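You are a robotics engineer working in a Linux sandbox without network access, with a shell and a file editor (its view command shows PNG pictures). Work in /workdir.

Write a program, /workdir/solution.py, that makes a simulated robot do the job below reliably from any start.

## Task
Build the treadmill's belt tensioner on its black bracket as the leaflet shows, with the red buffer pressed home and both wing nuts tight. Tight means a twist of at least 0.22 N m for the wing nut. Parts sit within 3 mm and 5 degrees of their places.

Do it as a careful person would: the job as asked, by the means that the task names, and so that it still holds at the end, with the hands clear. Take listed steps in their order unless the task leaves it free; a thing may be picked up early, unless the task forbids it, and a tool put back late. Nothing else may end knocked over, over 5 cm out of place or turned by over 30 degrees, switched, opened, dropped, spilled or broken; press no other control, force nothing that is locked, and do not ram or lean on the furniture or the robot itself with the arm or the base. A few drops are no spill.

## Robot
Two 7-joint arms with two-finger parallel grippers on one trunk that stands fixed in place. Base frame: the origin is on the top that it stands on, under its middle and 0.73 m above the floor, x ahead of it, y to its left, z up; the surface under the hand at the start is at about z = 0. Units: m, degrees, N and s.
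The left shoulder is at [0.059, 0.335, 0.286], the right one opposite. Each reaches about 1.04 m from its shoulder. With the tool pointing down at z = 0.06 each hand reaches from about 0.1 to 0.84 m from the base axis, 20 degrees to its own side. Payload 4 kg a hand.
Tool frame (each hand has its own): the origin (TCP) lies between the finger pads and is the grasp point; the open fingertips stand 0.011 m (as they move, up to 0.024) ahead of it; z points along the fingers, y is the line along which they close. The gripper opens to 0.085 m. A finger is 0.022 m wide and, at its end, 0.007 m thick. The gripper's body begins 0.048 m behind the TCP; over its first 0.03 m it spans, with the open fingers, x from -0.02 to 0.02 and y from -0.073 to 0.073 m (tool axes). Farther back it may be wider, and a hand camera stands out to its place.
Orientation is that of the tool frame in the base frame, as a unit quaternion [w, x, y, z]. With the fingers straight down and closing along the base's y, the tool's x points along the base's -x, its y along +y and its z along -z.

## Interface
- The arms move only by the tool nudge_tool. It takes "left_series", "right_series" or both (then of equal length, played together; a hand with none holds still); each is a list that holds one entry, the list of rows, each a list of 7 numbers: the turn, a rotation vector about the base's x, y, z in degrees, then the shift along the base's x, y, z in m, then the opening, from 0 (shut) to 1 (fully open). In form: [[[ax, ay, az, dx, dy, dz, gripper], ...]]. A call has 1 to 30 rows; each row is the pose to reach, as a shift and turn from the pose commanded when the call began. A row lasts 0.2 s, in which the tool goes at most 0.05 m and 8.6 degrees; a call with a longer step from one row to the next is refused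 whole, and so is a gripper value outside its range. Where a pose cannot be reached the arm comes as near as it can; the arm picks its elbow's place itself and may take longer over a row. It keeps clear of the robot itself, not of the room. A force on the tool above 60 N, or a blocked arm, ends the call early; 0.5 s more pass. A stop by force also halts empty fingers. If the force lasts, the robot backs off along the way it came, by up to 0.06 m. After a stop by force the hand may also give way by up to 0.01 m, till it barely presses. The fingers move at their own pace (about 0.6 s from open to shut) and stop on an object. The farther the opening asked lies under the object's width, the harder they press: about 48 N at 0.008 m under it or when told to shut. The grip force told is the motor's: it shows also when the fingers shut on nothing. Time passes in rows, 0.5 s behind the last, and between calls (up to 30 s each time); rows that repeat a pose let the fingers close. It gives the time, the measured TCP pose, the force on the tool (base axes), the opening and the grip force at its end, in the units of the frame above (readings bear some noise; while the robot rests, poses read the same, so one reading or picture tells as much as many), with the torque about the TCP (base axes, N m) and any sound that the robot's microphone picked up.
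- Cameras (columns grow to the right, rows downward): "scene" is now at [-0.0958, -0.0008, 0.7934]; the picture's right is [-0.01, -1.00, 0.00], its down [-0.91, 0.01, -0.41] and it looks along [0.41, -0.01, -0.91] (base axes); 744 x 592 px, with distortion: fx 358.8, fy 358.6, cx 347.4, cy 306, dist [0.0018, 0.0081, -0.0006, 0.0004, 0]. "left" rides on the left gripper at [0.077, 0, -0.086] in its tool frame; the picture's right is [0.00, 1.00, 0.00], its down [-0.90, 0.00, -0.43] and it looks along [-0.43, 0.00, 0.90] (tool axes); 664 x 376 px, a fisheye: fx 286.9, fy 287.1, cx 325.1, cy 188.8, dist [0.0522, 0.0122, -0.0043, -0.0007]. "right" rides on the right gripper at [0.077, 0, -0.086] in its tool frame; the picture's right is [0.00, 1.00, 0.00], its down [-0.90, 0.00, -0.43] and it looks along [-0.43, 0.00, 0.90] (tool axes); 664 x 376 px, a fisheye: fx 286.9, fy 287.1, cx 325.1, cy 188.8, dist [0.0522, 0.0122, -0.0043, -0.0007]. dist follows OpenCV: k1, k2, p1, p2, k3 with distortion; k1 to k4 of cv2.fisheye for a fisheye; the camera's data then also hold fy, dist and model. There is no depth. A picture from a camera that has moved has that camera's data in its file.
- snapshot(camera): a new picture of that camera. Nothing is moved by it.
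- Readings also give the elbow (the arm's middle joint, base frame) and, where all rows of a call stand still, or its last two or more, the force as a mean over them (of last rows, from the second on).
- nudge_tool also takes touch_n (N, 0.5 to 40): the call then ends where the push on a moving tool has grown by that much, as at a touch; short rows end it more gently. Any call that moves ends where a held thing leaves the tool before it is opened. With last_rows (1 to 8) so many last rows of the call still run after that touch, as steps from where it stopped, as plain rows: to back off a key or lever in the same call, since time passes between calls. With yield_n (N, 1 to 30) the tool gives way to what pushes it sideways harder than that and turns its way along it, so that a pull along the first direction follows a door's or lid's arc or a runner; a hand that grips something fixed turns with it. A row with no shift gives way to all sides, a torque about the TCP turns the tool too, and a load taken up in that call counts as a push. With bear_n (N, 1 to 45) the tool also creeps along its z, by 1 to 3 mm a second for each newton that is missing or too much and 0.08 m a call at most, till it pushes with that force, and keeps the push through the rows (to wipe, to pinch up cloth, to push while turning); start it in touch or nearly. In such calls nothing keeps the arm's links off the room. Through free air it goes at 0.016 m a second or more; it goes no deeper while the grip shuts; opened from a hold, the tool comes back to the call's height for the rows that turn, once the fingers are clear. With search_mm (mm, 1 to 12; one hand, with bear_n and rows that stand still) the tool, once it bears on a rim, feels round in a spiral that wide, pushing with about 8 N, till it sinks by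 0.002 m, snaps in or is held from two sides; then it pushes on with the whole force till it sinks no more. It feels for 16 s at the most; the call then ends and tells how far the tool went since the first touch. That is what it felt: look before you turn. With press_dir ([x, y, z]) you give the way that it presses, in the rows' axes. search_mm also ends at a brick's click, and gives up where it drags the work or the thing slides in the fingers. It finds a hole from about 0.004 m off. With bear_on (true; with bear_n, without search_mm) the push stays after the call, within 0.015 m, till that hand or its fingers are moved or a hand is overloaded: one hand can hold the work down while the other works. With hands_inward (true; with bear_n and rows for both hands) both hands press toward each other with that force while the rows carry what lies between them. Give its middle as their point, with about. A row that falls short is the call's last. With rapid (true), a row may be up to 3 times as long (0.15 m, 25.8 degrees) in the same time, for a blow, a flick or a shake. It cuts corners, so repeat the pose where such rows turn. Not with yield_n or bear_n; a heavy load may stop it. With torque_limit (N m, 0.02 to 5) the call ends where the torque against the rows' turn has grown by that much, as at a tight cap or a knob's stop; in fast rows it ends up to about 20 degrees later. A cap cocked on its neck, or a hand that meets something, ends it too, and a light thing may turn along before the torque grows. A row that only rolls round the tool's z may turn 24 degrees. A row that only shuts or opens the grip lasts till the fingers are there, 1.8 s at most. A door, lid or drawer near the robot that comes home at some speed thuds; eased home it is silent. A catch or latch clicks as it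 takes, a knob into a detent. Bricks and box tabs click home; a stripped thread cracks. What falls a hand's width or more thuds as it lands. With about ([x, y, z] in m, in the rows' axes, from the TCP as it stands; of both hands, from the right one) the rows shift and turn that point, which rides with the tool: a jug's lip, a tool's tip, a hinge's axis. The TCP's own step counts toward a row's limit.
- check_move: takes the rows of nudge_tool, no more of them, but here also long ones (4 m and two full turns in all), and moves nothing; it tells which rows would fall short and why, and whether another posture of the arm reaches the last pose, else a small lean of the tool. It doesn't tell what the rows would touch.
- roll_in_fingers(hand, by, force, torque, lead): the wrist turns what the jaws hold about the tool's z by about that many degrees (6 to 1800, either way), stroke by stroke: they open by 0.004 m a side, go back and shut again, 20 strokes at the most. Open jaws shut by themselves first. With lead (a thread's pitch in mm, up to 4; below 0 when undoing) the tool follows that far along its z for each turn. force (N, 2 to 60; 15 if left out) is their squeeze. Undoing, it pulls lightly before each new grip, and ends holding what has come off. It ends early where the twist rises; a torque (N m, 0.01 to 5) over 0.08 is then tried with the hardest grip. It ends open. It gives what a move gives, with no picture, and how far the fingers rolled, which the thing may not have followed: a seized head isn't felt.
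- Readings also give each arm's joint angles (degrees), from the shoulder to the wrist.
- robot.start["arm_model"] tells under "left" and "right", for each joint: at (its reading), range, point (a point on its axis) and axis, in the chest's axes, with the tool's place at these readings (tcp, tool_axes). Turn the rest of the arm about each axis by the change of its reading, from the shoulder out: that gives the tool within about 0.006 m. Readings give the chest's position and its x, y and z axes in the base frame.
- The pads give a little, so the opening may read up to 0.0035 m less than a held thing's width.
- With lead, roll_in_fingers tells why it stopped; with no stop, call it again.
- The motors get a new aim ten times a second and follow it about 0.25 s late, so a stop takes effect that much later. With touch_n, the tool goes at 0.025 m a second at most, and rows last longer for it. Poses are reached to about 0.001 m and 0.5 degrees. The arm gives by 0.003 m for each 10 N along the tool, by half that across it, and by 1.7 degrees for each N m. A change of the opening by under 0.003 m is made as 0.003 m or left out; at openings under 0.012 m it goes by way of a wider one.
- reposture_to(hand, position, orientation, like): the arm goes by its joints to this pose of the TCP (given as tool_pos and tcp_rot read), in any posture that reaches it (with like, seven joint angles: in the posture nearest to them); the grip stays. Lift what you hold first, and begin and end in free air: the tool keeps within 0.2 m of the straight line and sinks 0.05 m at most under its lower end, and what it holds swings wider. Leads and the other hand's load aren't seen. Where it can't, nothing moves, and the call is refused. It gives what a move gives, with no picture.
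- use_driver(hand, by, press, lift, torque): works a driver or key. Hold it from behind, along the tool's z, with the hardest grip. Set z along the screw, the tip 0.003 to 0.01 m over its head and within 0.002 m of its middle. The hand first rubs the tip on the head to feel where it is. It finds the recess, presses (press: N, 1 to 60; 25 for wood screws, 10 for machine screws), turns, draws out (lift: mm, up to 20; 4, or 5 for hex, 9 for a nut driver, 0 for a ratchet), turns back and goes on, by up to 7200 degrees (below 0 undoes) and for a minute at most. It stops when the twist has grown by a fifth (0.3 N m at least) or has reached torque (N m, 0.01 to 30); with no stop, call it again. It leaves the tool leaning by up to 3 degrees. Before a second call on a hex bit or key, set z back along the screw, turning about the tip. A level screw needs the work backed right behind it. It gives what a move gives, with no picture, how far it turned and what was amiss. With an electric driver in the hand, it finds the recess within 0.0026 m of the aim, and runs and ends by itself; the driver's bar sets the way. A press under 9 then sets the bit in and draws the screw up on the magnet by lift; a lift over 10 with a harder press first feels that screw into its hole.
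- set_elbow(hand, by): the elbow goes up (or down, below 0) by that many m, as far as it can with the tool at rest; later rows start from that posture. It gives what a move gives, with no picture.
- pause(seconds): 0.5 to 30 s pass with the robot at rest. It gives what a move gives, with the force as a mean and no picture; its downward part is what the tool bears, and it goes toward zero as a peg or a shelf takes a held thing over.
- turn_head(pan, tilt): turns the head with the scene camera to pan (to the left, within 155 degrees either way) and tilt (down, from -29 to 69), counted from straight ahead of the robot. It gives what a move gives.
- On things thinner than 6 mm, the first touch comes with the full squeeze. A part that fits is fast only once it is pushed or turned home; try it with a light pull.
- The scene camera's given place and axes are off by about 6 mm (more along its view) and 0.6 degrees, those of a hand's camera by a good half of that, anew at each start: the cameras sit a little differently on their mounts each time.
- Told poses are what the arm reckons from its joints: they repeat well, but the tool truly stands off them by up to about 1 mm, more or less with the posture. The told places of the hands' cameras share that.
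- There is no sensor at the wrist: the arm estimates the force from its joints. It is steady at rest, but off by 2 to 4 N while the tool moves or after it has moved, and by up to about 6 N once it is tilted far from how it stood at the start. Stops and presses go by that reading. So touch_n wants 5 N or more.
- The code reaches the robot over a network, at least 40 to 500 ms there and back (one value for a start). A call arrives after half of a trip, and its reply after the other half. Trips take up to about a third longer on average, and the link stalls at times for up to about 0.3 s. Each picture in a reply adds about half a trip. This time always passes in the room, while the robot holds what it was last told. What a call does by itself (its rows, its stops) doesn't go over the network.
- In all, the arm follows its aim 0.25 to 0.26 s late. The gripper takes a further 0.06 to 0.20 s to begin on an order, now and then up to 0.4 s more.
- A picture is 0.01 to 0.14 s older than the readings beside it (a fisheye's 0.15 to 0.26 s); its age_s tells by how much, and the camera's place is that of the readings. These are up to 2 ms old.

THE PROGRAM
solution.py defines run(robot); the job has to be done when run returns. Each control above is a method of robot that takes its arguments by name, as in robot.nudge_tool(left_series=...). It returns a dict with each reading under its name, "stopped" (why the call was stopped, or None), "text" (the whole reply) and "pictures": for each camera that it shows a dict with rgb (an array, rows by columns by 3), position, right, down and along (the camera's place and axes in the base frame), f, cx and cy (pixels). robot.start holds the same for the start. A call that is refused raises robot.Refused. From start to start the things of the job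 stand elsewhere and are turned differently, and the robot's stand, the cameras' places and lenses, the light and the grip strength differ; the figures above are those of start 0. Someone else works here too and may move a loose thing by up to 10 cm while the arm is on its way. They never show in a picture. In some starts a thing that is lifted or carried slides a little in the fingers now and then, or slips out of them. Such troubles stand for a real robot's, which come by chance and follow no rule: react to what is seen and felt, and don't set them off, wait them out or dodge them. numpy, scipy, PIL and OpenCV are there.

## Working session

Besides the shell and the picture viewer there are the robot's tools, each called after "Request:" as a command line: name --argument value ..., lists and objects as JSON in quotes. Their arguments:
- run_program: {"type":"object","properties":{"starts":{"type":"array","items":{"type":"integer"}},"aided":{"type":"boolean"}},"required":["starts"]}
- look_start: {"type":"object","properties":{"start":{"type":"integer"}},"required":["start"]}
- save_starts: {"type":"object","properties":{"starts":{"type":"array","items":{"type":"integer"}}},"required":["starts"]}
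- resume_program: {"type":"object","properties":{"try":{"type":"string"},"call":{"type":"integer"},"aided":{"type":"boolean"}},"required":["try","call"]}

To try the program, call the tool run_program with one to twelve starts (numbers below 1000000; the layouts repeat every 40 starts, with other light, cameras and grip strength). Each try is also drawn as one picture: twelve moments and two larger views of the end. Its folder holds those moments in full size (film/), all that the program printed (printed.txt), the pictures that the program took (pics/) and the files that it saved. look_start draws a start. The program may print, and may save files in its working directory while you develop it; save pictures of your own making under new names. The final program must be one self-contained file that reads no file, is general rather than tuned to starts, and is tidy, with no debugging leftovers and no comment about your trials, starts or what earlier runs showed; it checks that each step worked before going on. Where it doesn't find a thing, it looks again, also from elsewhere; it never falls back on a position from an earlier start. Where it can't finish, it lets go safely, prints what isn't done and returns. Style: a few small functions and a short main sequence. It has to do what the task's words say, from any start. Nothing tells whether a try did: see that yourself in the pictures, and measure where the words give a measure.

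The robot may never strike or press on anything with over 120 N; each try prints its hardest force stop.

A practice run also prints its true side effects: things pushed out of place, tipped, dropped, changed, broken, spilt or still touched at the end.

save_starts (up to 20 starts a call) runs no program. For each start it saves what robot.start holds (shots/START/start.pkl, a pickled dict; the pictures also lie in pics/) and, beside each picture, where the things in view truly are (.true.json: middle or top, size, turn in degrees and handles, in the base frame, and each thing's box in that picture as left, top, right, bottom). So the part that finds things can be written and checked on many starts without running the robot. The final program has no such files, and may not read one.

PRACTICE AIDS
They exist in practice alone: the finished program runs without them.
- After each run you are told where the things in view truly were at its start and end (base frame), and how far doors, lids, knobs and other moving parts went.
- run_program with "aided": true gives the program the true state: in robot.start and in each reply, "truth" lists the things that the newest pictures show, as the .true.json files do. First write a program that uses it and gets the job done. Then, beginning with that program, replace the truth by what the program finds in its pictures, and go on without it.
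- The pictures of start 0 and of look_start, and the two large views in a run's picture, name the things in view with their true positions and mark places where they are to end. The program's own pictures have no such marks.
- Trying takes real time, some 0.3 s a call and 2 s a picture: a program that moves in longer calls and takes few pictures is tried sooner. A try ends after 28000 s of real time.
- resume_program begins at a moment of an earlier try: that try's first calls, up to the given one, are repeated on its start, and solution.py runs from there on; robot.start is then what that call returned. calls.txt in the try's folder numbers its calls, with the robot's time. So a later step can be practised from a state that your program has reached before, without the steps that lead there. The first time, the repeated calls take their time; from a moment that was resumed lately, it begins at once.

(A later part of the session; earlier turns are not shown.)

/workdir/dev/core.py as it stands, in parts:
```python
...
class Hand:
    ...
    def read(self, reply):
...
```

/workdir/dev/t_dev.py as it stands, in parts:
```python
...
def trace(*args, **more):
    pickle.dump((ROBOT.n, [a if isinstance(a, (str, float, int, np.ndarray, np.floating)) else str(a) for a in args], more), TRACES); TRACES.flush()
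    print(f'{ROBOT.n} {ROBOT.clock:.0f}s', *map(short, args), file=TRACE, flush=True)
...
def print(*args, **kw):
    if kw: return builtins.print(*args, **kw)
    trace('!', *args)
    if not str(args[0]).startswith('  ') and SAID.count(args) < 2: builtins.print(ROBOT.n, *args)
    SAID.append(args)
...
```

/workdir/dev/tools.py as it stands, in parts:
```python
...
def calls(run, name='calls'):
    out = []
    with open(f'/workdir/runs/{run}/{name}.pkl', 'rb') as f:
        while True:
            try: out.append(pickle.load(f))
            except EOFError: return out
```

Request:
run_program --starts '[125,128,162,180,200,217,218,219,221,225,226,227]' --aided true

```text
start 125: the program ran to its end; ended at 1349 s after 721 calls; force stops 0; side effects: none; picture: runs/024_start125/film.png
truly, at the start (base frame, m): pivot bush middle [0.151, 0.224, 0.011], turned 84.0 degrees; swing arm middle [0.248, 0.106, 0.046], turned 77.0 degrees; thick washer middle [0.38, 0.05, 0.019], turned -90.0 degrees; axle spacer middle [0.288, -0.256, 0.015], turned -61.0 degrees; ball bearing middle [0.22, -0.32, 0.022], turned -90.0 degrees; idler pulley middle [0.106, -0.077, 0.014], turned -129.0 degrees; ball bearing middle [0.385, -0.32, 0.022], turned -90.0 degrees; thick washer middle [0.38, -0.245, 0.019], turned -90.0 degrees; belt guide middle [0.182, -0.381, 0.04], turned -128.0 degrees; stop buffer middle [0.078, 0.076, 0.012], turned -2.0 degrees; wing nut middle [0.433, -0.003, 0.017], turned 58.0 degrees; wing nut middle [0.457, -0.312, 0.017], turned 107.0 degrees; tensioner leaflet middle [0.602, 0.127, 0.133], turned -90.0 degrees; peg middle [0.59, -0.4, 0.008], turned -6.0 degrees; peg middle [0.595, -0.455, 0.008], turned 5.0 degrees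; peg tin middle [0.61, -0.31, 0.02], turned -90.0 degrees
truly, at the end (base frame, m): swing arm middle [0.251, -0.095, 0.062], turned -92.0 degrees; thick washer middle [0.252, -0.047, 0.041], turned -106.0 degrees; idler pulley middle [0.249, -0.142, 0.063], turned -125.0 degrees; ball bearing middle [0.25, -0.142, 0.072], turned -41.0 degrees; thick washer middle [0.249, -0.142, 0.079], turned -69.0 degrees; belt guide middle [0.25, -0.184, 0.048], turned -91.0 degrees; wing nut middle [0.252, -0.046, 0.053], turned 36.0 degrees; wing nut middle [0.25, -0.142, 0.092], turned -137.0 degrees; teal t-shirt middle [0.532, -0.778, 0.022], its own corners (two of the hem, then the upper outer ends) [[0.574, -0.798, 0.001], [0.539, -0.764, 0.022], [0.616, -0.845, 0.003], [0.564, -0.704, 0.001]], the middle of its top edge [0.432, -0.856, 0.004], 24% lying open; serviette middle [0.09, -0.873, 0.017], its own corners [[0.093, -0.804, 0.003], [0.021, -0.86, 0.001], [0.07, -1.009, 0.001], [0.17, -0.87, 0.001]], 34% lying open

start 128: the program ran to its end; ended at 1234 s after 706 calls; force stops 0; side effects: none; picture: runs/024_start128/film.png
truly, at the start (base frame, m): pivot bush middle [0.259, -0.182, 0.02], turned -9.0 degrees; swing arm middle [0.137, 0.198, 0.042], turned 160.0 degrees; thick washer middle [0.38, 0.1, 0.019], turned -90.0 degrees; axle spacer middle [0.137, 0.01, 0.006], turned -63.0 degrees; ball bearing middle [0.22, -0.27, 0.022], turned -90.0 degrees; idler pulley middle [0.292, -0.244, 0.023], turned -177.0 degrees; ball bearing middle [0.385, -0.27, 0.022], turned -90.0 degrees; thick washer middle [0.38, -0.195, 0.019], turned -90.0 degrees; belt guide middle [0.223, -0.347, 0.04], turned 28.0 degrees; stop buffer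 middle [0.129, -0.121, 0.012], turned -90.0 degrees; wing nut middle [0.411, 0.011, 0.017], turned 25.0 degrees; wing nut middle [0.352, -0.139, 0.017], turned -153.0 degrees; teal t-shirt middle [0.532, -0.728, 0.022], its own corners (two of the hem, then the upper outer ends) [[0.574, -0.748, 0.001], [0.539, -0.714, 0.022], [0.616, -0.795, 0.003], [0.564, -0.654, 0.001]], the middle of its top edge [0.432, -0.806, 0.004], 24% lying open; tensioner parts board middle [0.335, -0.05, 0.011], turned -90.0 degrees; tensioner bracket middle [0.25, -0.05, 0.035], turned -90.0 degrees; peg middle [0.595, -0.405, 0.008], turned 5.0 degrees
truly, at the end (base frame, m): swing arm middle [0.251, -0.042, 0.062], turned -92.0 degrees; thick washer middle [0.252, 0.005, 0.041], turned -98.0 degrees; idler pulley middle [0.25, -0.089, 0.063], turned -167.0 degrees; ball bearing middle [0.25, -0.089, 0.072], turned -62.0 degrees; thick washer middle [0.25, -0.089, 0.079], turned -69.0 degrees; belt guide middle [0.252, -0.133, 0.048], turned -90.0 degrees; wing nut middle [0.252, 0.005, 0.053], turned -103.0 degrees; wing nut middle [0.249, -0.09, 0.092], turned -136.0 degrees; teal t-shirt middle [0.532, -0.728, 0.022], its own corners (two of the hem, then the upper outer ends) [[0.574, -0.748, 0.001], [0.539, -0.714, 0.022], [0.616, -0.795, 0.003], [0.564, -0.654, 0.001]], the middle of its top edge [0.432, -0.806, 0.004], 24% lying open; serviette middle [0.09, -0.823, 0.017], its own corners [[0.093, -0.754, 0.003], [0.021, -0.81, 0.001], [0.07, -0.959, 0.001], [0.17, -0.82, 0.001]], 34% lying open

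start 162: the program ran to its end; ended at 811 s after 430 calls; force stops 0; side effects: tn buffer on the floor; picture: runs/024_start162/film.png
truly, at the start (base frame, m): pivot bush middle [0.122, 0.01, 0.011], turned -103.0 degrees; swing arm middle [0.302, 0.349, 0.046], turned -144.0 degrees; thick washer middle [0.38, 0.2, 0.019], turned -90.0 degrees; axle spacer middle [0.243, -0.11, 0.015], turned -101.0 degrees; ball bearing middle [0.22, -0.17, 0.022], turned -90.0 degrees; idler pulley middle [0.099, -0.138, 0.014], turned 43.0 degrees; ball bearing middle [0.385, -0.17, 0.022], turned -90.0 degrees; thick washer middle [0.38, -0.095, 0.019], turned -90.0 degrees; belt guide middle [0.133, -0.242, 0.009], turned 35.0 degrees; stop buffer middle [0.171, 0.284, 0.016], turned -107.0 degrees; wing nut middle [0.37, 0.095, 0.019], turned -90.0 degrees; wing nut middle [0.419, -0.023, 0.017], turned 178.0 degrees; tensioner leaflet middle [0.6, 0.25, 0.133], turned -90.0 degrees; tensioner parts board middle [0.335, 0.05, 0.011], turned -90.0 degrees; tensioner bracket middle [0.25, 0.05, 0.035], turned -90.0 degrees; peg tin middle [0.61, -0.16, 0.02], turned -90.0 degrees
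truly, at the end (base frame, m): pivot bush middle [0.25, 0.105, 0.028], turned -113.0 degrees; swing arm middle [0.302, 0.349, 0.046], turned -144.0 degrees; thick washer middle [0.38, 0.2, 0.019], turned -90.0 degrees; axle spacer middle [0.243, -0.11, 0.015], turned -101.0 degrees; ball bearing middle [0.22, -0.17, 0.022], turned -90.0 degrees; idler pulley middle [0.099, -0.138, 0.014], turned 43.0 degrees; ball bearing middle [0.385, -0.17, 0.022], turned -90.0 degrees; thick washer middle [0.38, -0.095, 0.019], turned -90.0 degrees; belt guide middle [0.133, -0.242, 0.009], turned 35.0 degrees; wing nut middle [0.37, 0.095, 0.019], turned -90.0 degrees; wing nut middle [0.417, -0.023, 0.017], turned 178.0 degrees; serviette middle [0.09, -0.723, 0.017], its own corners [[0.093, -0.654, 0.003], [0.021, -0.71, 0.001], [0.07, -0.859, 0.001], [0.17, -0.72, 0.001]], 34% lying open; teal t-shirt middle [0.532, -0.628, 0.022], its own corners (two of the hem, then the upper outer ends) [[0.574, -0.648, 0.001], [0.539, -0.614, 0.022], [0.616, -0.695, 0.003], [0.564, -0.554, 0.001]], the middle of its top edge [0.432, -0.706, 0.004], 24% lying open
44 bush: the left hand was stopped on its way
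148 buffer: the right hand was stopped on its way
187 buffer: the fingers did not get hold of the buffer
202 buffer: the buffer has slipped out of the fingers
232 buffer: no buffer is to be seen
260 buffer: no buffer is to be seen
430 Not done: buffer, arm, washer, nut, spacer, bearing, pulley, bearing, washer, nut, guide

start 180: the program ran to its end; ended at 1104 s after 602 calls; force stops 0; side effects: none; picture: runs/024_start180/film.png
truly, at the start (base frame, m): pivot bush middle [0.143, 0.083, 0.02], turned -14.0 degrees; swing arm middle [0.268, 0.188, 0.05], turned -166.0 degrees; thick washer middle [0.33, 0.1, 0.019], turned -90.0 degrees; axle spacer middle [0.131, -0.177, 0.015], turned -73.0 degrees; ball bearing middle [0.17, -0.27, 0.022], turned -90.0 degrees; idler pulley middle [0.051, -0.122, 0.014], turned -23.0 degrees; ball bearing middle [0.335, -0.27, 0.022], turned -90.0 degrees; thick washer middle [0.33, -0.195, 0.019], turned -90.0 degrees; belt guide middle [0.189, -0.362, 0.04], turned -72.0 degrees; stop buffer middle [0.008, 0.149, 0.012], turned -20.0 degrees; wing nut middle [0.43, -0.039, 0.017], turned -87.0 degrees; wing nut middle [0.373, -0.063, 0.017], turned -88.0 degrees; tensioner leaflet middle [0.55, 0.15, 0.133], turned -90.0 degrees; peg middle [0.54, -0.35, 0.008], turned -6.0 degrees; peg tin middle [0.56, -0.26, 0.02], turned -90.0 degrees; peg middle [0.545, -0.405, 0.008], turned 5.0 degrees
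truly, at the end (base frame, m): pivot bush middle [0.2, 0.006, 0.028], turned -19.0 degrees; swing arm middle [0.2, -0.042, 0.062], turned -91.0 degrees; thick washer middle [0.2, 0.007, 0.041], turned -81.0 degrees; idler pulley middle [0.199, -0.089, 0.063], turned -3.0 degrees; ball bearing middle [0.199, -0.089, 0.072], turned -37.0 degrees; thick washer middle [0.198, -0.089, 0.079], turned -62.0 degrees; belt guide middle [0.189, -0.362, 0.04], turned -72.0 degrees; stop buffer middle [0.2, -0.044, 0.029], turned -62.0 degrees; wing nut middle [0.445, -0.051, 0.01], turned -78.0 degrees; wing nut middle [0.2, 0.006, 0.053], turned 56.0 degrees; teal t-shirt middle [0.482, -0.728, 0.022], its own corners (two of the hem, then the upper outer ends) [[0.524, -0.748, 0.001], [0.489, -0.714, 0.022], [0.566, -0.795, 0.003], [0.514, -0.654, 0.001]], the middle of its top edge [0.382, -0.806, 0.004], 24% lying open; serviette middle [0.04, -0.823, 0.017], its own corners [[0.043, -0.754, 0.003], [-0.029, -0.81, 0.001], [0.02, -0.959, 0.001], [0.12, -0.82, 0.001]], 34% lying open
490 nut: the nut could not be taken as it lay
504 nut: the nut could not be taken as it lay
535 nut: the nut is no longer where it was
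602 Not done: nut, guide

start 200: the program ran to its end; ended at 1270 s after 686 calls; force stops 0; side effects: none; picture: runs/024_start200/film.png
truly, at the start (base frame, m): pivot bush middle [0.118, -0.052, 0.011], turned 95.0 degrees; swing arm middle [0.28, 0.28, 0.049], turned 178.0 degrees; thick washer middle [0.38, 0.2, 0.019], turned -90.0 degrees; axle spacer middle [0.126, 0.046, 0.006], turned -29.0 degrees; ball bearing middle [0.22, -0.17, 0.022], turned -90.0 degrees; idler pulley middle [0.3, -0.12, 0.023], turned -90.0 degrees; ball bearing middle [0.385, -0.17, 0.022], turned -90.0 degrees; thick washer middle [0.38, -0.095, 0.019], turned -90.0 degrees; belt guide middle [0.341, -0.321, 0.031], turned 66.0 degrees; stop buffer middle [0.096, 0.175, 0.012], turned 145.0 degrees; wing nut middle [0.458, 0.134, 0.017], turned -39.0 degrees; wing nut middle [0.447, -0.165, 0.017], turned 4.0 degrees; tensioner leaflet middle [0.6, 0.25, 0.133], turned -90.0 degrees; peg tin middle [0.61, -0.16, 0.02], turned -90.0 degrees; peg middle [0.59, -0.25, 0.008], turned -6.0 degrees; tensioner parts board middle [0.335, 0.05, 0.011], turned -90.0 degrees
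truly, at the end (base frame, m): swing arm middle [0.252, 0.057, 0.062], turned -91.0 degrees; thick washer middle [0.252, 0.105, 0.041], turned -90.0 degrees; idler pulley middle [0.251, 0.01, 0.063], turned -84.0 degrees; ball bearing middle [0.251, 0.009, 0.073], turned -102.0 degrees; thick washer middle [0.251, 0.009, 0.079], turned -102.0 degrees; belt guide middle [0.252, -0.033, 0.048], turned 90.0 degrees; stop buffer middle [0.251, 0.055, 0.029], turned 147.0 degrees; wing nut middle [0.251, 0.105, 0.053], turned -66.0 degrees; wing nut middle [0.251, 0.01, 0.092], turned -60.0 degrees; serviette middle [0.09, -0.723, 0.017], its own corners [[0.093, -0.654, 0.003], [0.021, -0.71, 0.001], [0.07, -0.859, 0.001], [0.17, -0.72, 0.001]], 34% lying open; teal t-shirt middle [0.532, -0.628, 0.022], its own corners (two of the hem, then the upper outer ends) [[0.574, -0.648, 0.001], [0.539, -0.614, 0.022], [0.616, -0.695, 0.003], [0.564, -0.554, 0.001]], the middle of its top edge [0.432, -0.706, 0.004], 24% lying open
397 pulley: the pulley is no longer where it was

start 217: the program ran to its end; ended at 1352 s after 818 calls; force stops 0; side effects: none; picture: runs/024_start217/film.png
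truly, at the start (base frame, m): pivot bush middle [0.151, 0.249, 0.011], turned -54.0 degrees; swing arm middle [0.259, 0.384, 0.043], turned -176.0 degrees; thick washer middle [0.38, 0.2, 0.019], turned -90.0 degrees; axle spacer middle [0.132, -0.021, 0.006], turned 165.0 degrees; ball bearing middle [0.22, -0.17, 0.022], turned -90.0 degrees; idler pulley middle [0.15, -0.109, 0.014], turned 37.0 degrees; ball bearing middle [0.385, -0.17, 0.022], turned -90.0 degrees; thick washer middle [0.38, -0.095, 0.019], turned -90.0 degrees; belt guide middle [0.065, -0.159, 0.031], turned 22.0 degrees; stop buffer middle [0.268, 0.256, 0.021], turned -32.0 degrees; wing nut middle [0.334, 0.289, 0.017], turned -99.0 degrees; wing nut middle [0.481, -0.019, 0.017], turned 11.0 degrees; tensioner parts board middle [0.335, 0.05, 0.011], turned -90.0 degrees; tensioner bracket middle [0.25, 0.05, 0.035], turned -90.0 degrees; tensioner leaflet middle [0.603, 0.241, 0.133], turned -91.0 degrees; peg tin middle [0.61, -0.16, 0.02], turned -90.0 degrees
truly, at the end (base frame, m): swing arm middle [0.25, 0.057, 0.062], turned -93.0 degrees; thick washer middle [0.251, 0.104, 0.041], turned -114.0 degrees; idler pulley middle [0.248, 0.009, 0.063], turned 52.0 degrees; ball bearing middle [0.248, 0.009, 0.072], turned -101.0 degrees; thick washer middle [0.247, 0.009, 0.079], turned -103.0 degrees; belt guide middle [0.248, -0.034, 0.048], turned 88.0 degrees; stop buffer middle [0.25, 0.054, 0.029], turned -54.0 degrees; wing nut middle [0.251, 0.104, 0.053], turned -169.0 degrees; wing nut middle [0.248, 0.009, 0.092], turned -122.0 degrees; serviette middle [0.09, -0.723, 0.017], its own corners [[0.093, -0.654, 0.003], [0.021, -0.71, 0.001], [0.07, -0.859, 0.001], [0.17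, -0.72, 0.001]], 34% lying open; teal t-shirt middle [0.532, -0.628, 0.022], its own corners (two of the hem, then the upper outer ends) [[0.574, -0.648, 0.001], [0.539, -0.614, 0.022], [0.616, -0.695, 0.003], [0.564, -0.554, 0.001]], the middle of its top edge [0.432, -0.706, 0.004], 24% lying open
229 nut: the nut is no longer where it was

start 218: the program ran to its end; ended at 627 s after 295 calls; force stops 0; side effects: none; picture: runs/024_start218/film.png
truly, at the start (base frame, m): pivot bush middle [0.3, 0.182, 0.02], turned -154.0 degrees; swing arm middle [0.243, 0.32, 0.046], turned 29.0 degrees; thick washer middle [0.38, 0.2, 0.019], turned -90.0 degrees; axle spacer middle [0.259, -0.094, 0.015], turned 116.0 degrees; ball bearing middle [0.22, -0.17, 0.022], turned -90.0 degrees; idler pulley middle [0.12, 0.005, 0.014], turned -106.0 degrees; ball bearing middle [0.385, -0.17, 0.022], turned -90.0 degrees; thick washer middle [0.38, -0.095, 0.019], turned -90.0 degrees; belt guide middle [0.155, -0.214, 0.031], turned -2.0 degrees; stop buffer middle [0.128, 0.085, 0.012], turned 80.0 degrees; wing nut middle [0.368, 0.293, 0.017], turned -97.0 degrees; wing nut middle [0.43, -0.117, 0.017], turned 114.0 degrees; tensioner leaflet middle [0.6, 0.25, 0.133], turned -90.0 degrees; tensioner parts board middle [0.335, 0.05, 0.011], turned -90.0 degrees; peg middle [0.59, -0.25, 0.008], turned -6.0 degrees; tensioner bracket middle [0.25, 0.05, 0.035], turned -90.0 degrees
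truly, at the end (base frame, m): pivot bush middle [0.25, 0.105, 0.028], turned -172.0 degrees; swing arm middle [0.243, 0.32, 0.046], turned 29.0 degrees; thick washer middle [0.38, 0.2, 0.019], turned -90.0 degrees; axle spacer middle [0.259, -0.094, 0.015], turned 116.0 degrees; ball bearing middle [0.22, -0.17, 0.022], turned -90.0 degrees; idler pulley middle [0.12, 0.005, 0.014], turned -106.0 degrees; ball bearing middle [0.385, -0.17, 0.022], turned -90.0 degrees; thick washer middle [0.38, -0.095, 0.019], turned -90.0 degrees; belt guide middle [0.155, -0.214, 0.031], turned -2.0 degrees; stop buffer middle [0.055, 0.028, 0.01], turned -151.0 degrees; wing nut middle [0.368, 0.29, 0.017], turned -97.0 degrees; wing nut middle [0.431, -0.119, 0.017], turned 114.0 degrees; serviette middle [0.09, -0.723, 0.017], its own corners [[0.093, -0.654, 0.003], [0.021, -0.71, 0.001], [0.07, -0.859, 0.001], [0.17, -0.72, 0.001]], 34% lying open; teal t-shirt middle [0.532, -0.628, 0.022], its own corners (two of the hem, then the upper outer ends) [[0.574, -0.648, 0.001], [0.539, -0.614, 0.022], [0.616, -0.695, 0.003], [0.564, -0.554, 0.001]], the middle of its top edge [0.432, -0.706, 0.004], 24% lying open
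79 buffer: the left hand was stopped on its way
114 buffer: the buffer is no longer where it was
147 buffer: the buffer is no longer where it was
185 buffer: the buffer could not be taken as it lay
194 REFUSED reposture_to it found no way there; nothing moved
194 buffer: the left arm cannot do as asked: it found no way there; nothing moved
196 REFUSED reposture_to it found no way there; nothing moved
196 buffer: the left arm cannot do as asked: it found no way there; nothing moved
243 buffer: the buffer could not be taken as it lay
295 Not done: buffer, arm, washer, nut, spacer, bearing, pulley, bearing, washer, nut, guide

start 219: the program ran to its end; ended at 1186 s after 654 calls; force stops 0; side effects: none; picture: runs/024_start219/film.png
truly, at the start (base frame, m): pivot bush middle [0.189, 0.21, 0.02], turned 130.0 degrees; swing arm middle [0.193, 0.352, 0.046], turned 175.0 degrees; thick washer middle [0.38, 0.2, 0.019], turned -90.0 degrees; axle spacer middle [0.163, -0.077, 0.006], turned 130.0 degrees; ball bearing middle [0.22, -0.17, 0.022], turned -90.0 degrees; idler pulley middle [0.281, -0.135, 0.023], turned 174.0 degrees; ball bearing middle [0.385, -0.17, 0.022], turned -90.0 degrees; thick washer middle [0.38, -0.095, 0.019], turned -90.0 degrees; belt guide middle [0.037, -0.158, 0.031], turned 63.0 degrees; stop buffer middle [0.279, 0.222, 0.021], turned -17.0 degrees; wing nut middle [0.398, 0.087, 0.017], turned 149.0 degrees; wing nut middle [0.445, -0.017, 0.017], turned 57.0 degrees; tensioner leaflet middle [0.6, 0.25, 0.133], turned -90.0 degrees; peg tin middle [0.61, -0.16, 0.02], turned -90.0 degrees; peg middle [0.59, -0.25, 0.008], turned -6.0 degrees; tensioner parts board middle [0.335, 0.05, 0.011],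 turned -90.0 degrees
truly, at the end (base frame, m): swing arm middle [0.25, 0.056, 0.062], turned -93.0 degrees; thick washer middle [0.251, 0.103, 0.041], turned -113.0 degrees; idler pulley middle [0.248, 0.009, 0.063], turned -180.0 degrees; ball bearing middle [0.248, 0.008, 0.072], turned -93.0 degrees; thick washer middle [0.248, 0.008, 0.079], turned -102.0 degrees; belt guide middle [0.25, -0.034, 0.048], turned 89.0 degrees; stop buffer middle [0.251, 0.054, 0.029], turned -37.0 degrees; wing nut middle [0.252, 0.104, 0.053], turned -72.0 degrees; wing nut middle [0.248, 0.009, 0.092], turned -63.0 degrees; serviette middle [0.09, -0.723, 0.017], its own corners [[0.093, -0.654, 0.003], [0.021, -0.71, 0.001], [0.07, -0.859, 0.001], [0.17, -0.72, 0.001]], 34% lying open; teal t-shirt middle [0.532, -0.628, 0.022], its own corners (two of the hem, then the upper outer ends) [[0.574, -0.648, 0.001], [0.539, -0.614, 0.022], [0.616, -0.695, 0.003], [0.564, -0.554, 0.001]], the middle of its top edge [0.432, -0.706, 0.004], 24% lying open
498 nut: the left hand was stopped on its way

start 221: the program ran to its end; ended at 1289 s after 684 calls; force stops 0; side effects: none; picture: runs/024_start221/film.png
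truly, at the start (base frame, m): pivot bush middle [0.239, 0.18, 0.02], turned -100.0 degrees; swing arm middle [0.3, 0.262, 0.054], turned -90.0 degrees; thick washer middle [0.38, 0.2, 0.019], turned -90.0 degrees; axle spacer middle [0.152, 0.108, 0.006], turned 19.0 degrees; ball bearing middle [0.22, -0.17, 0.022], turned -90.0 degrees; idler pulley middle [0.264, -0.106, 0.023], turned -69.0 degrees; ball bearing middle [0.385, -0.17, 0.022], turned -90.0 degrees; thick washer middle [0.38, -0.095, 0.019], turned -90.0 degrees; belt guide middle [0.224, -0.312, 0.031], turned 79.0 degrees; stop buffer middle [0.163, 0.251, 0.012], turned 120.0 degrees; wing nut middle [0.453, 0.199, 0.017], turned 28.0 degrees; wing nut middle [0.457, -0.081, 0.017], turned -109.0 degrees; tensioner leaflet middle [0.6, 0.25, 0.133], turned -90.0 degrees; tensioner parts board middle [0.335, 0.05, 0.011], turned -90.0 degrees; tensioner bracket middle [0.25, 0.05, 0.035], turned -90.0 degrees; peg tin middle [0.61, -0.16, 0.02], turned -90.0 degrees
truly, at the end (base frame, m): swing arm middle [0.251, 0.059, 0.062], turned -92.0 degrees; thick washer middle [0.251, 0.106, 0.041], turned -100.0 degrees; idler pulley middle [0.25, 0.012, 0.063], turned -48.0 degrees; ball bearing middle [0.25, 0.011, 0.073], turned -91.0 degrees; thick washer middle [0.25, 0.012, 0.079], turned -104.0 degrees; belt guide middle [0.249, -0.032, 0.048], turned 89.0 degrees; stop buffer middle [0.251, 0.056, 0.029], turned 171.0 degrees; wing nut middle [0.252, 0.106, 0.053], turned -73.0 degrees; wing nut middle [0.25, 0.011, 0.092], turned -121.0 degrees; serviette middle [0.09, -0.723, 0.017], its own corners [[0.093, -0.654, 0.003], [0.021, -0.71, 0.001], [0.07, -0.859, 0.001], [0.17, -0.72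, 0.001]], 34% lying open; teal t-shirt middle [0.532, -0.628, 0.022], its own corners (two of the hem, then the upper outer ends) [[0.574, -0.648, 0.001], [0.539, -0.614, 0.022], [0.616, -0.695, 0.003], [0.564, -0.554, 0.001]], the middle of its top edge [0.432, -0.706, 0.004], 24% lying open

start 225: the program ran to its end; ended at 1257 s after 704 calls; force stops 1, the hardest at 60 N; side effects: none; picture: runs/024_start225/film.png
truly, at the start (base frame, m): pivot bush middle [0.227, 0.197, 0.02], turned -34.0 degrees; swing arm middle [0.176, 0.099, 0.046], turned -36.0 degrees; thick washer middle [0.38, 0.05, 0.019], turned -90.0 degrees; axle spacer middle [0.239, -0.233, 0.015], turned -44.0 degrees; ball bearing middle [0.22, -0.32, 0.022], turned -90.0 degrees; idler pulley middle [0.081, -0.23, 0.014], turned -20.0 degrees; ball bearing middle [0.385, -0.32, 0.022], turned -90.0 degrees; thick washer middle [0.38, -0.245, 0.019], turned -90.0 degrees; belt guide middle [0.279, -0.372, 0.04], turned -5.0 degrees; stop buffer middle [0.125, -0.119, 0.012], turned -131.0 degrees; wing nut middle [0.44, 0.03, 0.017], turned 63.0 degrees; wing nut middle [0.407, -0.394, 0.017], turned 72.0 degrees; tensioner parts board middle [0.335, -0.1, 0.011], turned -90.0 degrees; tensioner bracket middle [0.25, -0.1, 0.035], turned -90.0 degrees; tensioner leaflet middle [0.6, 0.1, 0.133], turned -90.0 degrees; peg middle [0.59, -0.4, 0.008], turned -6.0 degrees
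truly, at the end (base frame, m): swing arm middle [0.251, -0.093, 0.062], turned -92.0 degrees; thick washer middle [0.252, -0.045, 0.041], turned -81.0 degrees; ball bearing middle [0.25, -0.141, 0.054], turned -92.0 degrees; idler pulley middle [0.25, -0.141, 0.063], turned -134.0 degrees; ball bearing middle [0.25, -0.14, 0.073], turned -50.0 degrees; thick washer middle [0.25, -0.14, 0.079], turned -70.0 degrees; belt guide middle [0.252, -0.183, 0.048], turned 89.0 degrees; stop buffer middle [0.251, -0.095, 0.029], turned -117.0 degrees; wing nut middle [0.252, -0.045, 0.053], turned -83.0 degrees; wing nut middle [0.25, -0.14, 0.092], turned -138.0 degrees; teal t-shirt middle [0.532, -0.778, 0.022], its own corners (two of the hem, then the upper outer ends) [[0.574, -0.798, 0.001], [0.539, -0.764, 0.022], [0.616, -0.845, 0.003], [0.564, -0.704, 0.001]], the middle of its top edge [0.432, -0.856, 0.004], 24% lying open; serviette middle [0.09, -0.873, 0.017], its own corners [[0.093, -0.804, 0.003], [0.021, -0.86, 0.001], [0.07, -1.009, 0.001], [0.17, -0.87, 0.001]], 34% lying open

start 226: the program ran to its end; ended at 1162 s after 700 calls; force stops 0; side effects: none; picture: runs/024_start226/film.png
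truly, at the start (base frame, m): pivot bush middle [0.184, 0.125, 0.02], turned 151.0 degrees; swing arm middle [0.292, 0.235, 0.046], turned -170.0 degrees; thick washer middle [0.38, 0.1, 0.019], turned -90.0 degrees; axle spacer middle [0.147, -0.127, 0.006], turned 134.0 degrees; ball bearing middle [0.22, -0.27, 0.022], turned -90.0 degrees; idler pulley middle [0.303, -0.248, 0.023], turned 170.0 degrees; ball bearing middle [0.385, -0.27, 0.022], turned -90.0 degrees; thick washer middle [0.38, -0.195, 0.019], turned -90.0 degrees; belt guide middle [0.29, -0.361, 0.04], turned 11.0 degrees; stop buffer middle [0.126, 0.227, 0.012], turned -22.0 degrees; wing nut middle [0.353, 0.013, 0.017], turned 77.0 degrees; wing nut middle [0.487, -0.127, 0.017], turned -38.0 degrees; tensioner leaflet middle [0.607, 0.148, 0.133], turned -90.0 degrees; peg middle [0.59, -0.35, 0.008], turned -6.0 degrees; peg tin middle [0.61, -0.26, 0.02], turned -90.0 degrees; peg middle [0.595, -0.405, 0.008], turned 5.0 degrees
truly, at the end (base frame, m): swing arm middle [0.251, -0.042, 0.062], turned -91.0 degrees; thick washer middle [0.252, 0.005, 0.041], turned -87.0 degrees; idler pulley middle [0.25, -0.09, 0.063], turned 173.0 degrees; ball bearing middle [0.25, -0.09, 0.072], turned -45.0 degrees; thick washer middle [0.251, -0.09, 0.079], turned -67.0 degrees; belt guide middle [0.251, -0.133, 0.048], turned 90.0 degrees; stop buffer middle [0.252, -0.045, 0.029], turned 40.0 degrees; wing nut middle [0.252, 0.005, 0.053], turned -152.0 degrees; wing nut middle [0.25, -0.09, 0.092], turned 44.0 degrees; teal t-shirt middle [0.532, -0.728, 0.022], its own corners (two of the hem, then the upper outer ends) [[0.574, -0.748, 0.001], [0.539, -0.714, 0.022], [0.616, -0.795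, 0.003], [0.564, -0.654, 0.001]], the middle of its top edge [0.432, -0.806, 0.004], 24% lying open; serviette middle [0.09, -0.823, 0.017], its own corners [[0.093, -0.754, 0.003], [0.021, -0.81, 0.001], [0.07, -0.959, 0.001], [0.17, -0.82, 0.001]], 34% lying open
452 bearing: the fingers did not get hold of the bearing

start 227: the program ran to its end; ended at 1552 s after 708 calls; force stops 0; side effects: none; picture: runs/024_start227/film.png
truly, at the start (base frame, m): pivot bush middle [0.156, 0.05, 0.011], turned -150.0 degrees; swing arm middle [0.282, 0.281, 0.045], turned -125.0 degrees; thick washer middle [0.38, 0.1, 0.019], turned -90.0 degrees; axle spacer middle [0.185, -0.175, 0.015], turned 65.0 degrees; ball bearing middle [0.22, -0.27, 0.022], turned -90.0 degrees; idler pulley middle [0.119, -0.028, 0.014], turned 157.0 degrees; ball bearing middle [0.385, -0.27, 0.022], turned -90.0 degrees; thick washer middle [0.38, -0.195, 0.019], turned -90.0 degrees; belt guide middle [0.221, -0.342, 0.04], turned 154.0 degrees; stop buffer middle [0.182, 0.164, 0.021], turned 30.0 degrees; wing nut middle [0.339, 0.01, 0.017], turned -45.0 degrees; wing nut middle [0.423, -0.099, 0.017], turned 26.0 degrees; peg middle [0.59, -0.35, 0.008], turned -6.0 degrees; peg middle [0.595, -0.405, 0.008], turned 5.0 degrees; peg tin middle [0.61, -0.26, 0.02], turned -90.0 degrees; tensioner leaflet middle [0.602, 0.145, 0.133], turned -90.0 degrees
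truly, at the end (base frame, m): swing arm middle [0.251, -0.044, 0.062], turned -91.0 degrees; thick washer middle [0.252, 0.003, 0.041], turned -98.0 degrees; idler pulley middle [0.25, -0.091, 0.063], turned 144.0 degrees; ball bearing middle [0.25, -0.091, 0.072], turned -64.0 degrees; thick washer middle [0.25, -0.09, 0.079], turned -69.0 degrees; belt guide middle [0.251, -0.134, 0.048], turned 90.0 degrees; stop buffer middle [0.252, -0.046, 0.029], turned 8.0 degrees; wing nut middle [0.252, 0.004, 0.053], turned -84.0 degrees; wing nut middle [0.25, -0.091, 0.092], turned -136.0 degrees; teal t-shirt middle [0.532, -0.728, 0.022], its own corners (two of the hem, then the upper outer ends) [[0.574, -0.748, 0.001], [0.539, -0.714, 0.022], [0.616, -0.795, 0.003], [0.564, -0.654, 0.001]], the middle of its top edge [0.432, -0.806, 0.004], 24% lying open; serviette middle [0.09, -0.823, 0.017], its own corners [[0.093, -0.754, 0.003], [0.021, -0.81, 0.001], [0.07, -0.959, 0.001], [0.17, -0.82, 0.001]], 34% lying open
159 arm: the arm sticks on its pin
```

```bash
cd /workdir
cat dev/tr.sh; W=170 dev/tr.sh 024_start162 30 240
```

```text
#!/bin/bash
# tr.sh RUN FROM TO [pattern to drop]
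awk -v a=$2 -v b=$3 '$1>=a && $1<=b' /workdir/runs/$1/trace.txt | grep -v "check:" | grep -vE "${4:-XXXX}" | cut -c1-${W:-170}
30 41s survey <250.5,104.7,17.0 0.0,-0.0,-90.0> arm [302. 349.  46.] guide [ 134. -241.    9.] pulley [  99. -137.   14.] buffer [171. 283.  17.] bearing [ 220. -170.   2
30 41s fetch bush
35 78s inspect left bush <122.8,10.5,0.0 0.0,-0.0,107.6> <121.4,9.8,-0.0 0.0,-0.0,43.7> 0.83
37 86s plan left 11.42 30 lean 0.00 then 0.01 <250.5,104.7,17.0 0.0,-0.0,15.0>
38 86s before grip 1.8,0.2,-0.0 0.70
40 89s down -0.0,0.5,-0.4 0.5,1.4,0.8
41 91s grip 29.20 0.6,1.4,0.8 True 0.1,0.5,-0.2
44 93s !    STOP 44 nudge_tool stopped in row 3 (left hand): the held thing left the tool; the commanded pose is now the measured one
44 93s ! bush: the left hand was stopped on its way
72 130s survey <250.5,104.7,17.0 0.0,-0.0,-90.0> arm [303. 349.  46.] guide [ 133. -242.    9.] pulley [  99. -137.   14.] buffer [171. 283.  17.] bearing [ 220. -170.   
72 130s fetch bush
79 170s inspect left bush <122.6,13.5,-0.0 0.0,-0.0,77.2> <121.3,12.8,-0.0 0.0,-0.0,46.0> 0.84
81 177s plan left 12.20 30 lean 0.00 then 0.01 <250.5,104.7,17.0 0.0,-0.0,15.0>
82 177s before grip 1.7,0.4,-0.0 0.72
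84 180s down -0.2,0.8,-0.3 1.9,0.1,0.6
85 182s grip 27.50 1.9,0.6,-0.1 True 0.3,0.2,-0.3
98 192s held bush <-0.4,0.9,-0.7 0.1,0.0,0.0> 0.74 <-0.9,1.8,-2.2 -1.0,-0.8,-0.0> 0.63 <-1.0,1.8,-2.2 -0.9,-0.7,-0.0> 0.56
98 192s base <-0.4,-0.8,-0.8 -0.0,-0.0,0.0> 0.72
100 200s peck 0.0,0.0 0.1,0.5,0.0 2.2,1.5,6.0 27.50 17.50
105 206s press 1.20 0.63 1.6,0.4,1.2 13.30 
108 209s FITTED bush
108 209s fetch buffer
115 224s inspect right buffer <177.5,283.6,7.5 0.5,-36.1,1.4> <176.7,284.1,7.4 0.2,-35.5,0.5> 0.85
122 233s plan right 47.62 16 lean 16.94 then 30.00 <360.4,14.5,9.0 -0.0,0.0,120.6>
123 233s before grip 0.7,-0.3,-0.0 0.79
125 236s down -0.2,-0.1,-0.7 2.1,1.1,-1.5
126 238s grip 12.20 0.3,2.4,1.2 True -1.0,0.4,0.6
130 245s held buffer <-0.1,0.3,-0.0 0.2,0.1,0.0> 0.65 <-1.0,1.0,-0.4 0.9,1.7,-0.2> 0.49 <-1.4,1.2,-0.4 1.4,2.8,-0.2> 0.43
132 248s laid 0.3,0.2,0.6 3.4,3.6,0.6
134 250s fetch buffer
139 256s inspect right buffer <360.5,14.8,9.6 0.2,0.1,120.2> <360.5,13.5,9.0 0.0,-0.0,30.3> 0.88
141 260s plan right 5.43 16 lean 0.00 then 0.01 <249.6,55.0,16.2 -0.0,-0.0,45.0>
142 260s before grip 0.4,-0.1,0.0 0.77
144 263s down -0.4,-0.1,-0.3 3.7,3.1,0.4
145 264s grip 12.20 3.8,3.2,0.6 True -0.3,0.0,-0.2
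148 267s !    STOP 148 nudge_tool stopped in row 6 (right hand): the held thing left the tool; the commanded pose is now the measured one
148 267s ! buffer: the right hand was stopped on its way
174 296s survey <250.5,104.7,17.0 0.0,-0.0,-90.0> arm [302. 349.  46.] guide [ 134. -242.    9.] pulley [ 100. -137.   14.] buffer [317.  33.  20.] bearing [ 221. -170.  
174 296s fetch buffer
179 328s inspect left buffer <306.1,33.3,23.8 -147.1,-0.5,-103.4> <315.4,23.8,23.3 -142.8,-6.4,-104.3> 0.83
181 337s plan left 97.59 26 lean 27.70 then 53.00 <395.4,34.1,14.8 -40.8,-1.8,-170.1>
182 337s before grip 2.4,0.9,-0.0 0.65
184 340s down -0.5,0.2,-0.6 1.8,-0.1,2.0
185 342s grip 19.70 1.9,0.2,2.5 True -0.4,0.1,-0.3
187 344s ! buffer: the fingers did not get hold of the buffer
187 344s fetch buffer
192 354s inspect left buffer <317.9,24.7,23.3 -143.2,-5.3,-104.7> <315.6,24.2,23.3 -143.3,-5.3,-104.6> 0.85
194 362s plan left 97.49 26 lean 27.74 then 53.00 <395.4,34.2,14.8 -41.1,-1.5,-171.0>
195 362s before grip 2.0,0.9,-0.0 0.68
197 365s down 0.1,0.3,-0.5 1.8,-1.5,2.7
198 367s grip 21.80 1.3,-1.4,3.1 True 0.2,0.3,-0.3
202 375s ! buffer: the buffer has slipped out of the fingers
232 414s survey <250.5,104.7,17.0 0.0,-0.0,-90.0> arm [302. 349.  46.] guide [ 134. -242.    9.] pulley [  99. -138.   14.] bearing [ 220. -170.   21.] bearing [ 386. -17
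232 414s fetch buffer
232 414s ! buffer: no buffer is to be seen
```

```bash
cd /workdir && W=170 dev/tr.sh 024_start218 55 300; cat dev/e40.py
```

```text
56 113s peck 0.0,0.0 0.2,-0.3,0.7 -0.5,0.1,4.6 17.70 17.50
61 121s press 1.10 0.91 -1.2,1.6,1.1 12.90 
62 122s press 14.70 0.71 -2.6,3.5,14.7 12.90 
65 126s FITTED bush
65 126s fetch buffer
70 132s inspect left buffer <129.3,85.4,-0.0 -0.0,-0.0,-82.4> <128.8,85.5,0.0 -0.0,-0.0,-59.5> 0.81
72 138s plan left 12.44 16 lean 0.00 then 0.01 <250.6,54.9,16.2 0.0,-0.0,-44.9>
73 138s before grip -0.3,-0.1,-0.0 0.64
75 141s down -0.1,0.3,-0.9 0.7,-0.5,0.4
76 143s grip 11.60 1.0,-0.3,0.8 True -0.2,0.2,-0.6
79 146s !    STOP 79 nudge_tool stopped in row 6 (left hand): the held thing left the tool; the commanded pose is now the measured one
79 146s ! buffer: the left hand was stopped on its way
107 187s survey <251.1,105.1,17.0 0.0,-0.0,-90.0> arm [244. 321.  46.] guide [ 156. -214.   31.] pulley [121.   5.  14.] buffer [57. 28. 11.] bearing [ 221. -170.   21.] 
107 187s fetch buffer
114 226s inspect right buffer <62.2,19.0,14.3 -55.0,-97.2,-39.8> <61.0,19.2,14.3 -50.9,-98.1,-37.3> 0.57
114 226s ! buffer: the buffer is no longer where it was
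140 262s survey <251.1,105.1,17.0 0.0,-0.0,-90.0> arm [244. 320.  46.] guide [ 155. -214.   31.] pulley [121.   5.  14.] buffer [55. 24.  7.] bearing [ 221. -169.   21.] 
140 262s fetch buffer
147 299s inspect right buffer <62.2,32.2,7.1 36.9,-84.4,36.9> <60.8,19.5,12.8 -45.1,-81.5,-45.1> 0.43
147 299s ! buffer: the buffer is no longer where it was
173 335s survey <251.1,105.1,17.0 0.0,-0.0,-90.0> arm [244. 321.  46.] guide [ 155. -214.   31.] pulley [121.   5.  14.] buffer [57. 28. 11.] bearing [ 220. -170.   18.] 
173 335s fetch buffer
180 372s inspect right buffer <62.6,18.8,14.3 -55.9,-95.0,-41.8> <61.7,19.2,14.2 -50.0,-95.8,-38.3> 0.70
182 379s shove right <50.3,53.6,148.1 166.5,44.6,-29.4> <62.8,32.0,148.1 166.5,44.6,-29.4>
185 385s ! buffer: the buffer could not be taken as it lay
185 385s fetch buffer
192 401s inspect left buffer <72.2,1.0,136.2 -50.0,-95.8,-38.3> <81.9,13.4,120.7 -14.0,-98.6,-11.9> 0.36
192 401s ! buffer: the buffer is no longer where it was
194 403s ! REFUSED reposture_to it found no way there; nothing moved
194 403s ! buffer: the left arm cannot do as asked: it found no way there; nothing moved
194 403s fetch buffer
196 407s ! REFUSED reposture_to it found no way there; nothing moved
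196 407s ! buffer: the left arm cannot do as asked: it found no way there; nothing moved
196 407s fetch buffer
203 423s inspect left buffer <72.2,1.0,136.2 -50.0,-95.8,-38.3> <72.6,0.4,116.1 -0.4,-97.8,-0.4> 0.34
203 423s ! buffer: the buffer is no longer where it was
231 464s survey <251.1,105.1,17.0 0.0,-0.0,-90.0> arm [244. 321.  46.] guide [ 156. -214.   31.] pulley [121.   5.  14.] buffer [58. 28. 11.] bearing [ 220. -170.   18.] 
231 464s fetch buffer
238 497s inspect right buffer <64.4,19.1,14.2 -50.0,-95.5,-38.6> <61.7,19.4,14.3 -51.4,-98.0,-37.6> 0.70
240 505s shove right <50.3,53.9,148.1 166.5,44.6,-29.4> <62.8,32.3,148.1 166.5,44.6,-29.4>
243 512s ! buffer: the buffer could not be taken as it lay
243 512s fetch buffer
249 523s inspect right buffer <72.2,1.2,136.3 -51.4,-98.0,-37.6> <72.9,16.4,115.8 -0.5,-95.6,-0.5> 0.33
249 523s ! buffer: the buffer is no longer where it was
275 558s survey <251.1,105.1,17.0 0.0,-0.0,-90.0> arm [244. 320.  46.] guide [ 155. -214.   31.] pulley [121.   5.  14.] buffer [56. 29. 11.] bearing [ 221. -170.   21.] 
275 558s fetch buffer
282 591s inspect right buffer <62.1,19.6,14.4 -53.6,-98.0,-38.7> <61.1,19.8,13.8 -47.6,-91.2,-40.0> 0.54
284 600s shove right <49.8,54.1,148.1 166.5,44.6,-29.4> <62.3,32.4,148.1 166.5,44.6,-29.4>
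287 607s ! buffer: the buffer could not be taken as it lay
287 607s fetch buffer
293 620s inspect right buffer <71.6,1.6,135.8 -47.6,-91.2,-40.0> <73.4,17.1,114.2 1.5,-90.0,1.5> 0.32
293 620s ! buffer: the buffer is no longer where it was
295 626s ! Not done: buffer, arm, washer, nut, spacer, bearing, pulley, bearing, washer, nut, guide
295 626s end real 986.53 cpu 196.35
from tools import *
run,lo,hi=sys.argv[1].split(':'); C=calls(run)
for n in range(int(lo),int(hi)+1):
    name,args,r=C[n]
    if name!='nudge_tool': print(n,name); continue
    k=next(k for k in args if k.endswith('series')); h=k[:-7]; rows=np.array(args[k][0])
    print(n,h,len(rows),np.r_[rows[-1,:3],1000*rows[-1,3:6],rows[-1,6]*85.3].round(1),{a:b for a,b in args.items() if a!=k},'->',(1000*np.array(r[h+'_tool_pos'])).round(1),r[h+'_contact_force'],r[h+'_wrist_torque'],r[h+'_finger_gap'],r[h+'_joint angles'],r.get('heard') or '',(r['stopped'] or '')[:60])
    if len(sys.argv)>2: print('    ',[(t['name'].split()[-1],np.round(1000*np.array(t['centre'])).astype(int).tolist(),t['yaw'],t.get('tilt')) for t in r.get('truth') or [] if t['name'].split()[-1] in sys.argv[2].split(',')])
```

```bash
cd /workdir && cat > dev/e43.py <<'E'
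from tools import *
import glob,os
for d in sorted(glob.glob('/workdir/runs/02[1-4]_start*')):
    run=os.path.basename(d)
    if 'left the tool' not in open(d+'/trace.txt').read() and 'slipped' not in open(d+'/trace.txt').read(): continue
    C=calls(run)
    for n,(name,args,r) in enumerate(C):
        if name=='nudge_tool' and isinstance(r,dict) and 'left the tool' in (r['stopped'] or ''):
            k=next(k for k in args if k.endswith('series')); h=k[:-7]
            m=n-1
            while C[m][0]!='nudge_tool': m-=1
            p=C[m][2]
            print(run,n,h,'before: gap',p[h+'_finger_gap'],'grip force',p[h+'_finger_force'],'asked',round(np.array(args[k][0])[-1,6]*85.3,1),'| after: gap',r[h+'_finger_gap'],r[h+'_finger_force'],r.get('heard'))
E
OMP_NUM_THREADS=1 dev/py e43.py; dev/py e40.py 024_start162:198:203 buffer | cut -c1-330
```

```text
021_start121 71 right before: gap 0.0304 grip force 0.1 asked 11.0 | after: gap 0.0124 6.9 None
021_start121 336 left before: gap 0.012 grip force 4.6 asked 14.0 | after: gap 0.0141 0.1 None
021_start123 343 left before: gap 0.0112 grip force 5.3 asked 14.0 | after: gap 0.0136 0.1 None
021_start124 360 left before: gap 0.0116 grip force 4.9 asked 14.0 | after: gap 0.014 0.1 None
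021_start124 382 left before: gap 0.012 grip force 7.0 asked 14.0 | after: gap 0.014 0.0 None
021_start135 45 left before: gap 0.0205 grip force 1.9 asked 21.0 | after: gap 0.0221 0.0 None
021_start135 156 right before: gap 0.0139 grip force 10.1 asked 11.0 | after: gap 0.0106 0.0 None
021_start136 358 left before: gap 0.0292 grip force 46.0 asked 21.0 | after: gap 0.0208 0.0 None
021_start136 689 left before: gap 0.0384 grip force 44.8 asked 30.0 | after: gap 0.0304 0.8 None
022_start162 165 left before: gap 0.0207 grip force 8.7 asked 22.0 | after: gap 0.0221 0.1 None
022_start162 176 left before: gap 0.0204 grip force 5.1 asked 22.0 | after: gap 0.0224 0.0 None
022_start162 187 left before: gap 0.0201 grip force 5.4 asked 22.0 | after: gap 0.0221 0.0 None
022_start162 198 left before: gap 0.0204 grip force 5.4 asked 22.0 | after: gap 0.0224 0.4 None
022_start170 419 left before: gap 0.0324 grip force 7.9 asked 34.0 | after: gap 0.0335 0.2 None
022_start174 322 right before: gap 0.0167 grip force 31.2 asked 9.0 | after: gap 0.0076 0.1 None
022_start182 189 right before: gap 0.0389 grip force 48.1 asked 30.0 | after: gap 0.03 0.0 None
022_start182 474 left before: gap 0.0333 grip force 10.5 asked 34.0 | after: gap 0.0348 0.0 None
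022_start183 533 right before: gap 0.0328 grip force 2.9 asked 34.0 | after: gap 0.0338 0.1 None
022_start184 201 left before: gap 0.0244 grip force 48.0 asked 16.0 | after: gap 0.0156 0.1 thud
022_start184 279 right before: gap 0.0388 grip force 47.3 asked 30.0 | after: gap 0.0296 0.1 None
022_start184 413 right before: gap 0.018 grip force 40.9 asked 9.0 | after: gap 0.0084 0.1 thud
022_start188 679 left before: gap 0.0324 grip force 9.2 asked 34.0 | after: gap 0.034 0.1 None
022_start193 478 left before: gap 0.0364 grip force 5.5 asked 34.0 | after: gap 0.034 0.0 None
023_start125 375 left before: gap 0.0296 grip force 0.1 asked 22.0 | after: gap 0.0218 0.0 None
023_start162 138 right before: gap 0.0303 grip force 0.0 asked 11.0 | after: gap 0.0122 8.0 None
023_start162 529 left before: gap 0.0228 grip force 6.2 asked 22.0 | after: gap 0.0221 0.1 None
023_start192 85 right before: gap 0.0304 grip force 0.1 asked 11.0 | after: gap 0.0113 7.5 None
023_start192 150 left before: gap 0.0359 grip force 34.3 asked 27.0 | after: gap 0.0273 0.1 None
023_start192 342 left before: gap 0.0226 grip force 4.8 asked 22.0 | after: gap 0.0226 0.0 None
024_start125 347 right before: gap 0.0115 grip force 2.9 asked 13.0 | after: gap 0.0137 0.1 None
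024_start125 436 left before: gap 0.0329 grip force 10.9 asked 34.0 | after: gap 0.034 0.0 None
024_start162 44 left before: gap 0.0292 grip force 50.2 asked 21.0 | after: gap 0.0207 0.0 None
024_start162 148 right before: gap 0.0122 grip force 5.9 asked 11.0 | after: gap 0.0109 0.0 thud
024_start218 79 left before: gap 0.0116 grip force 5.8 asked 11.0 | after: gap 0.0116 0.1 thud
024_start219 498 left before: gap 0.0389 grip force 39.8 asked 30.0 | after: gap 0.0277 0.0 None
024_start226 450 right before: gap 0.0295 grip force 41.4 asked 21.0 | after: gap 0.0205 0.1 None
024_start227 157 right before: gap 0.0205 grip force 5.3 asked 22.0 | after: gap 0.0221 0.0 None
024_start227 170 right before: gap 0.0205 grip force 6.9 asked 22.0 | after: gap 0.0221 0.0 None
024_start227 447 left before: gap 0.0326 grip force 9.0 asked 34.0 | after: gap 0.0339 0.1 None
198 left 3 [ 0. -0. -0.  0.  0.  0. 21.] {} -> [334.3  26.5  38.6] [1.3, -1.4, 3.1] [0.1, 0.09, -0.09] 0.0218 [22.1, 51.6, -21.3, 92.5, -2.2, 58.8, -41.6]  
     [('buffer', [326, 26, 19], 101.0, 107)]
199 left 3 [ 0. -0. -0.  0.  0. 25. 21.] {} -> [334.1  26.8  63.4] [1.5, -0.5, -0.8] [0.1, 0.31, -0.18] 0.0211 [21.8, 48.9, -21.7, 92.3, -2.8, 61.5, -42.0]  
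     [('buffer', [326, 26, 44], 101.0, 107)]
200 check_move
201 left 18 [  5.6 -80.5  -0.   48.9   7.1  -3.7  21. ] {} -> [382.8  33.2  59.5] [1.7, 3.7, -0.6] [-0.49, 0.12, -0.48] 0.0211 [56.3, 54.3, -27.5, 129.1, 100.6, 74.9, -175.1]  
     [('buffer', [401, 34, 49], 74.0, 26)]
202 snapshot
203 check_move
```

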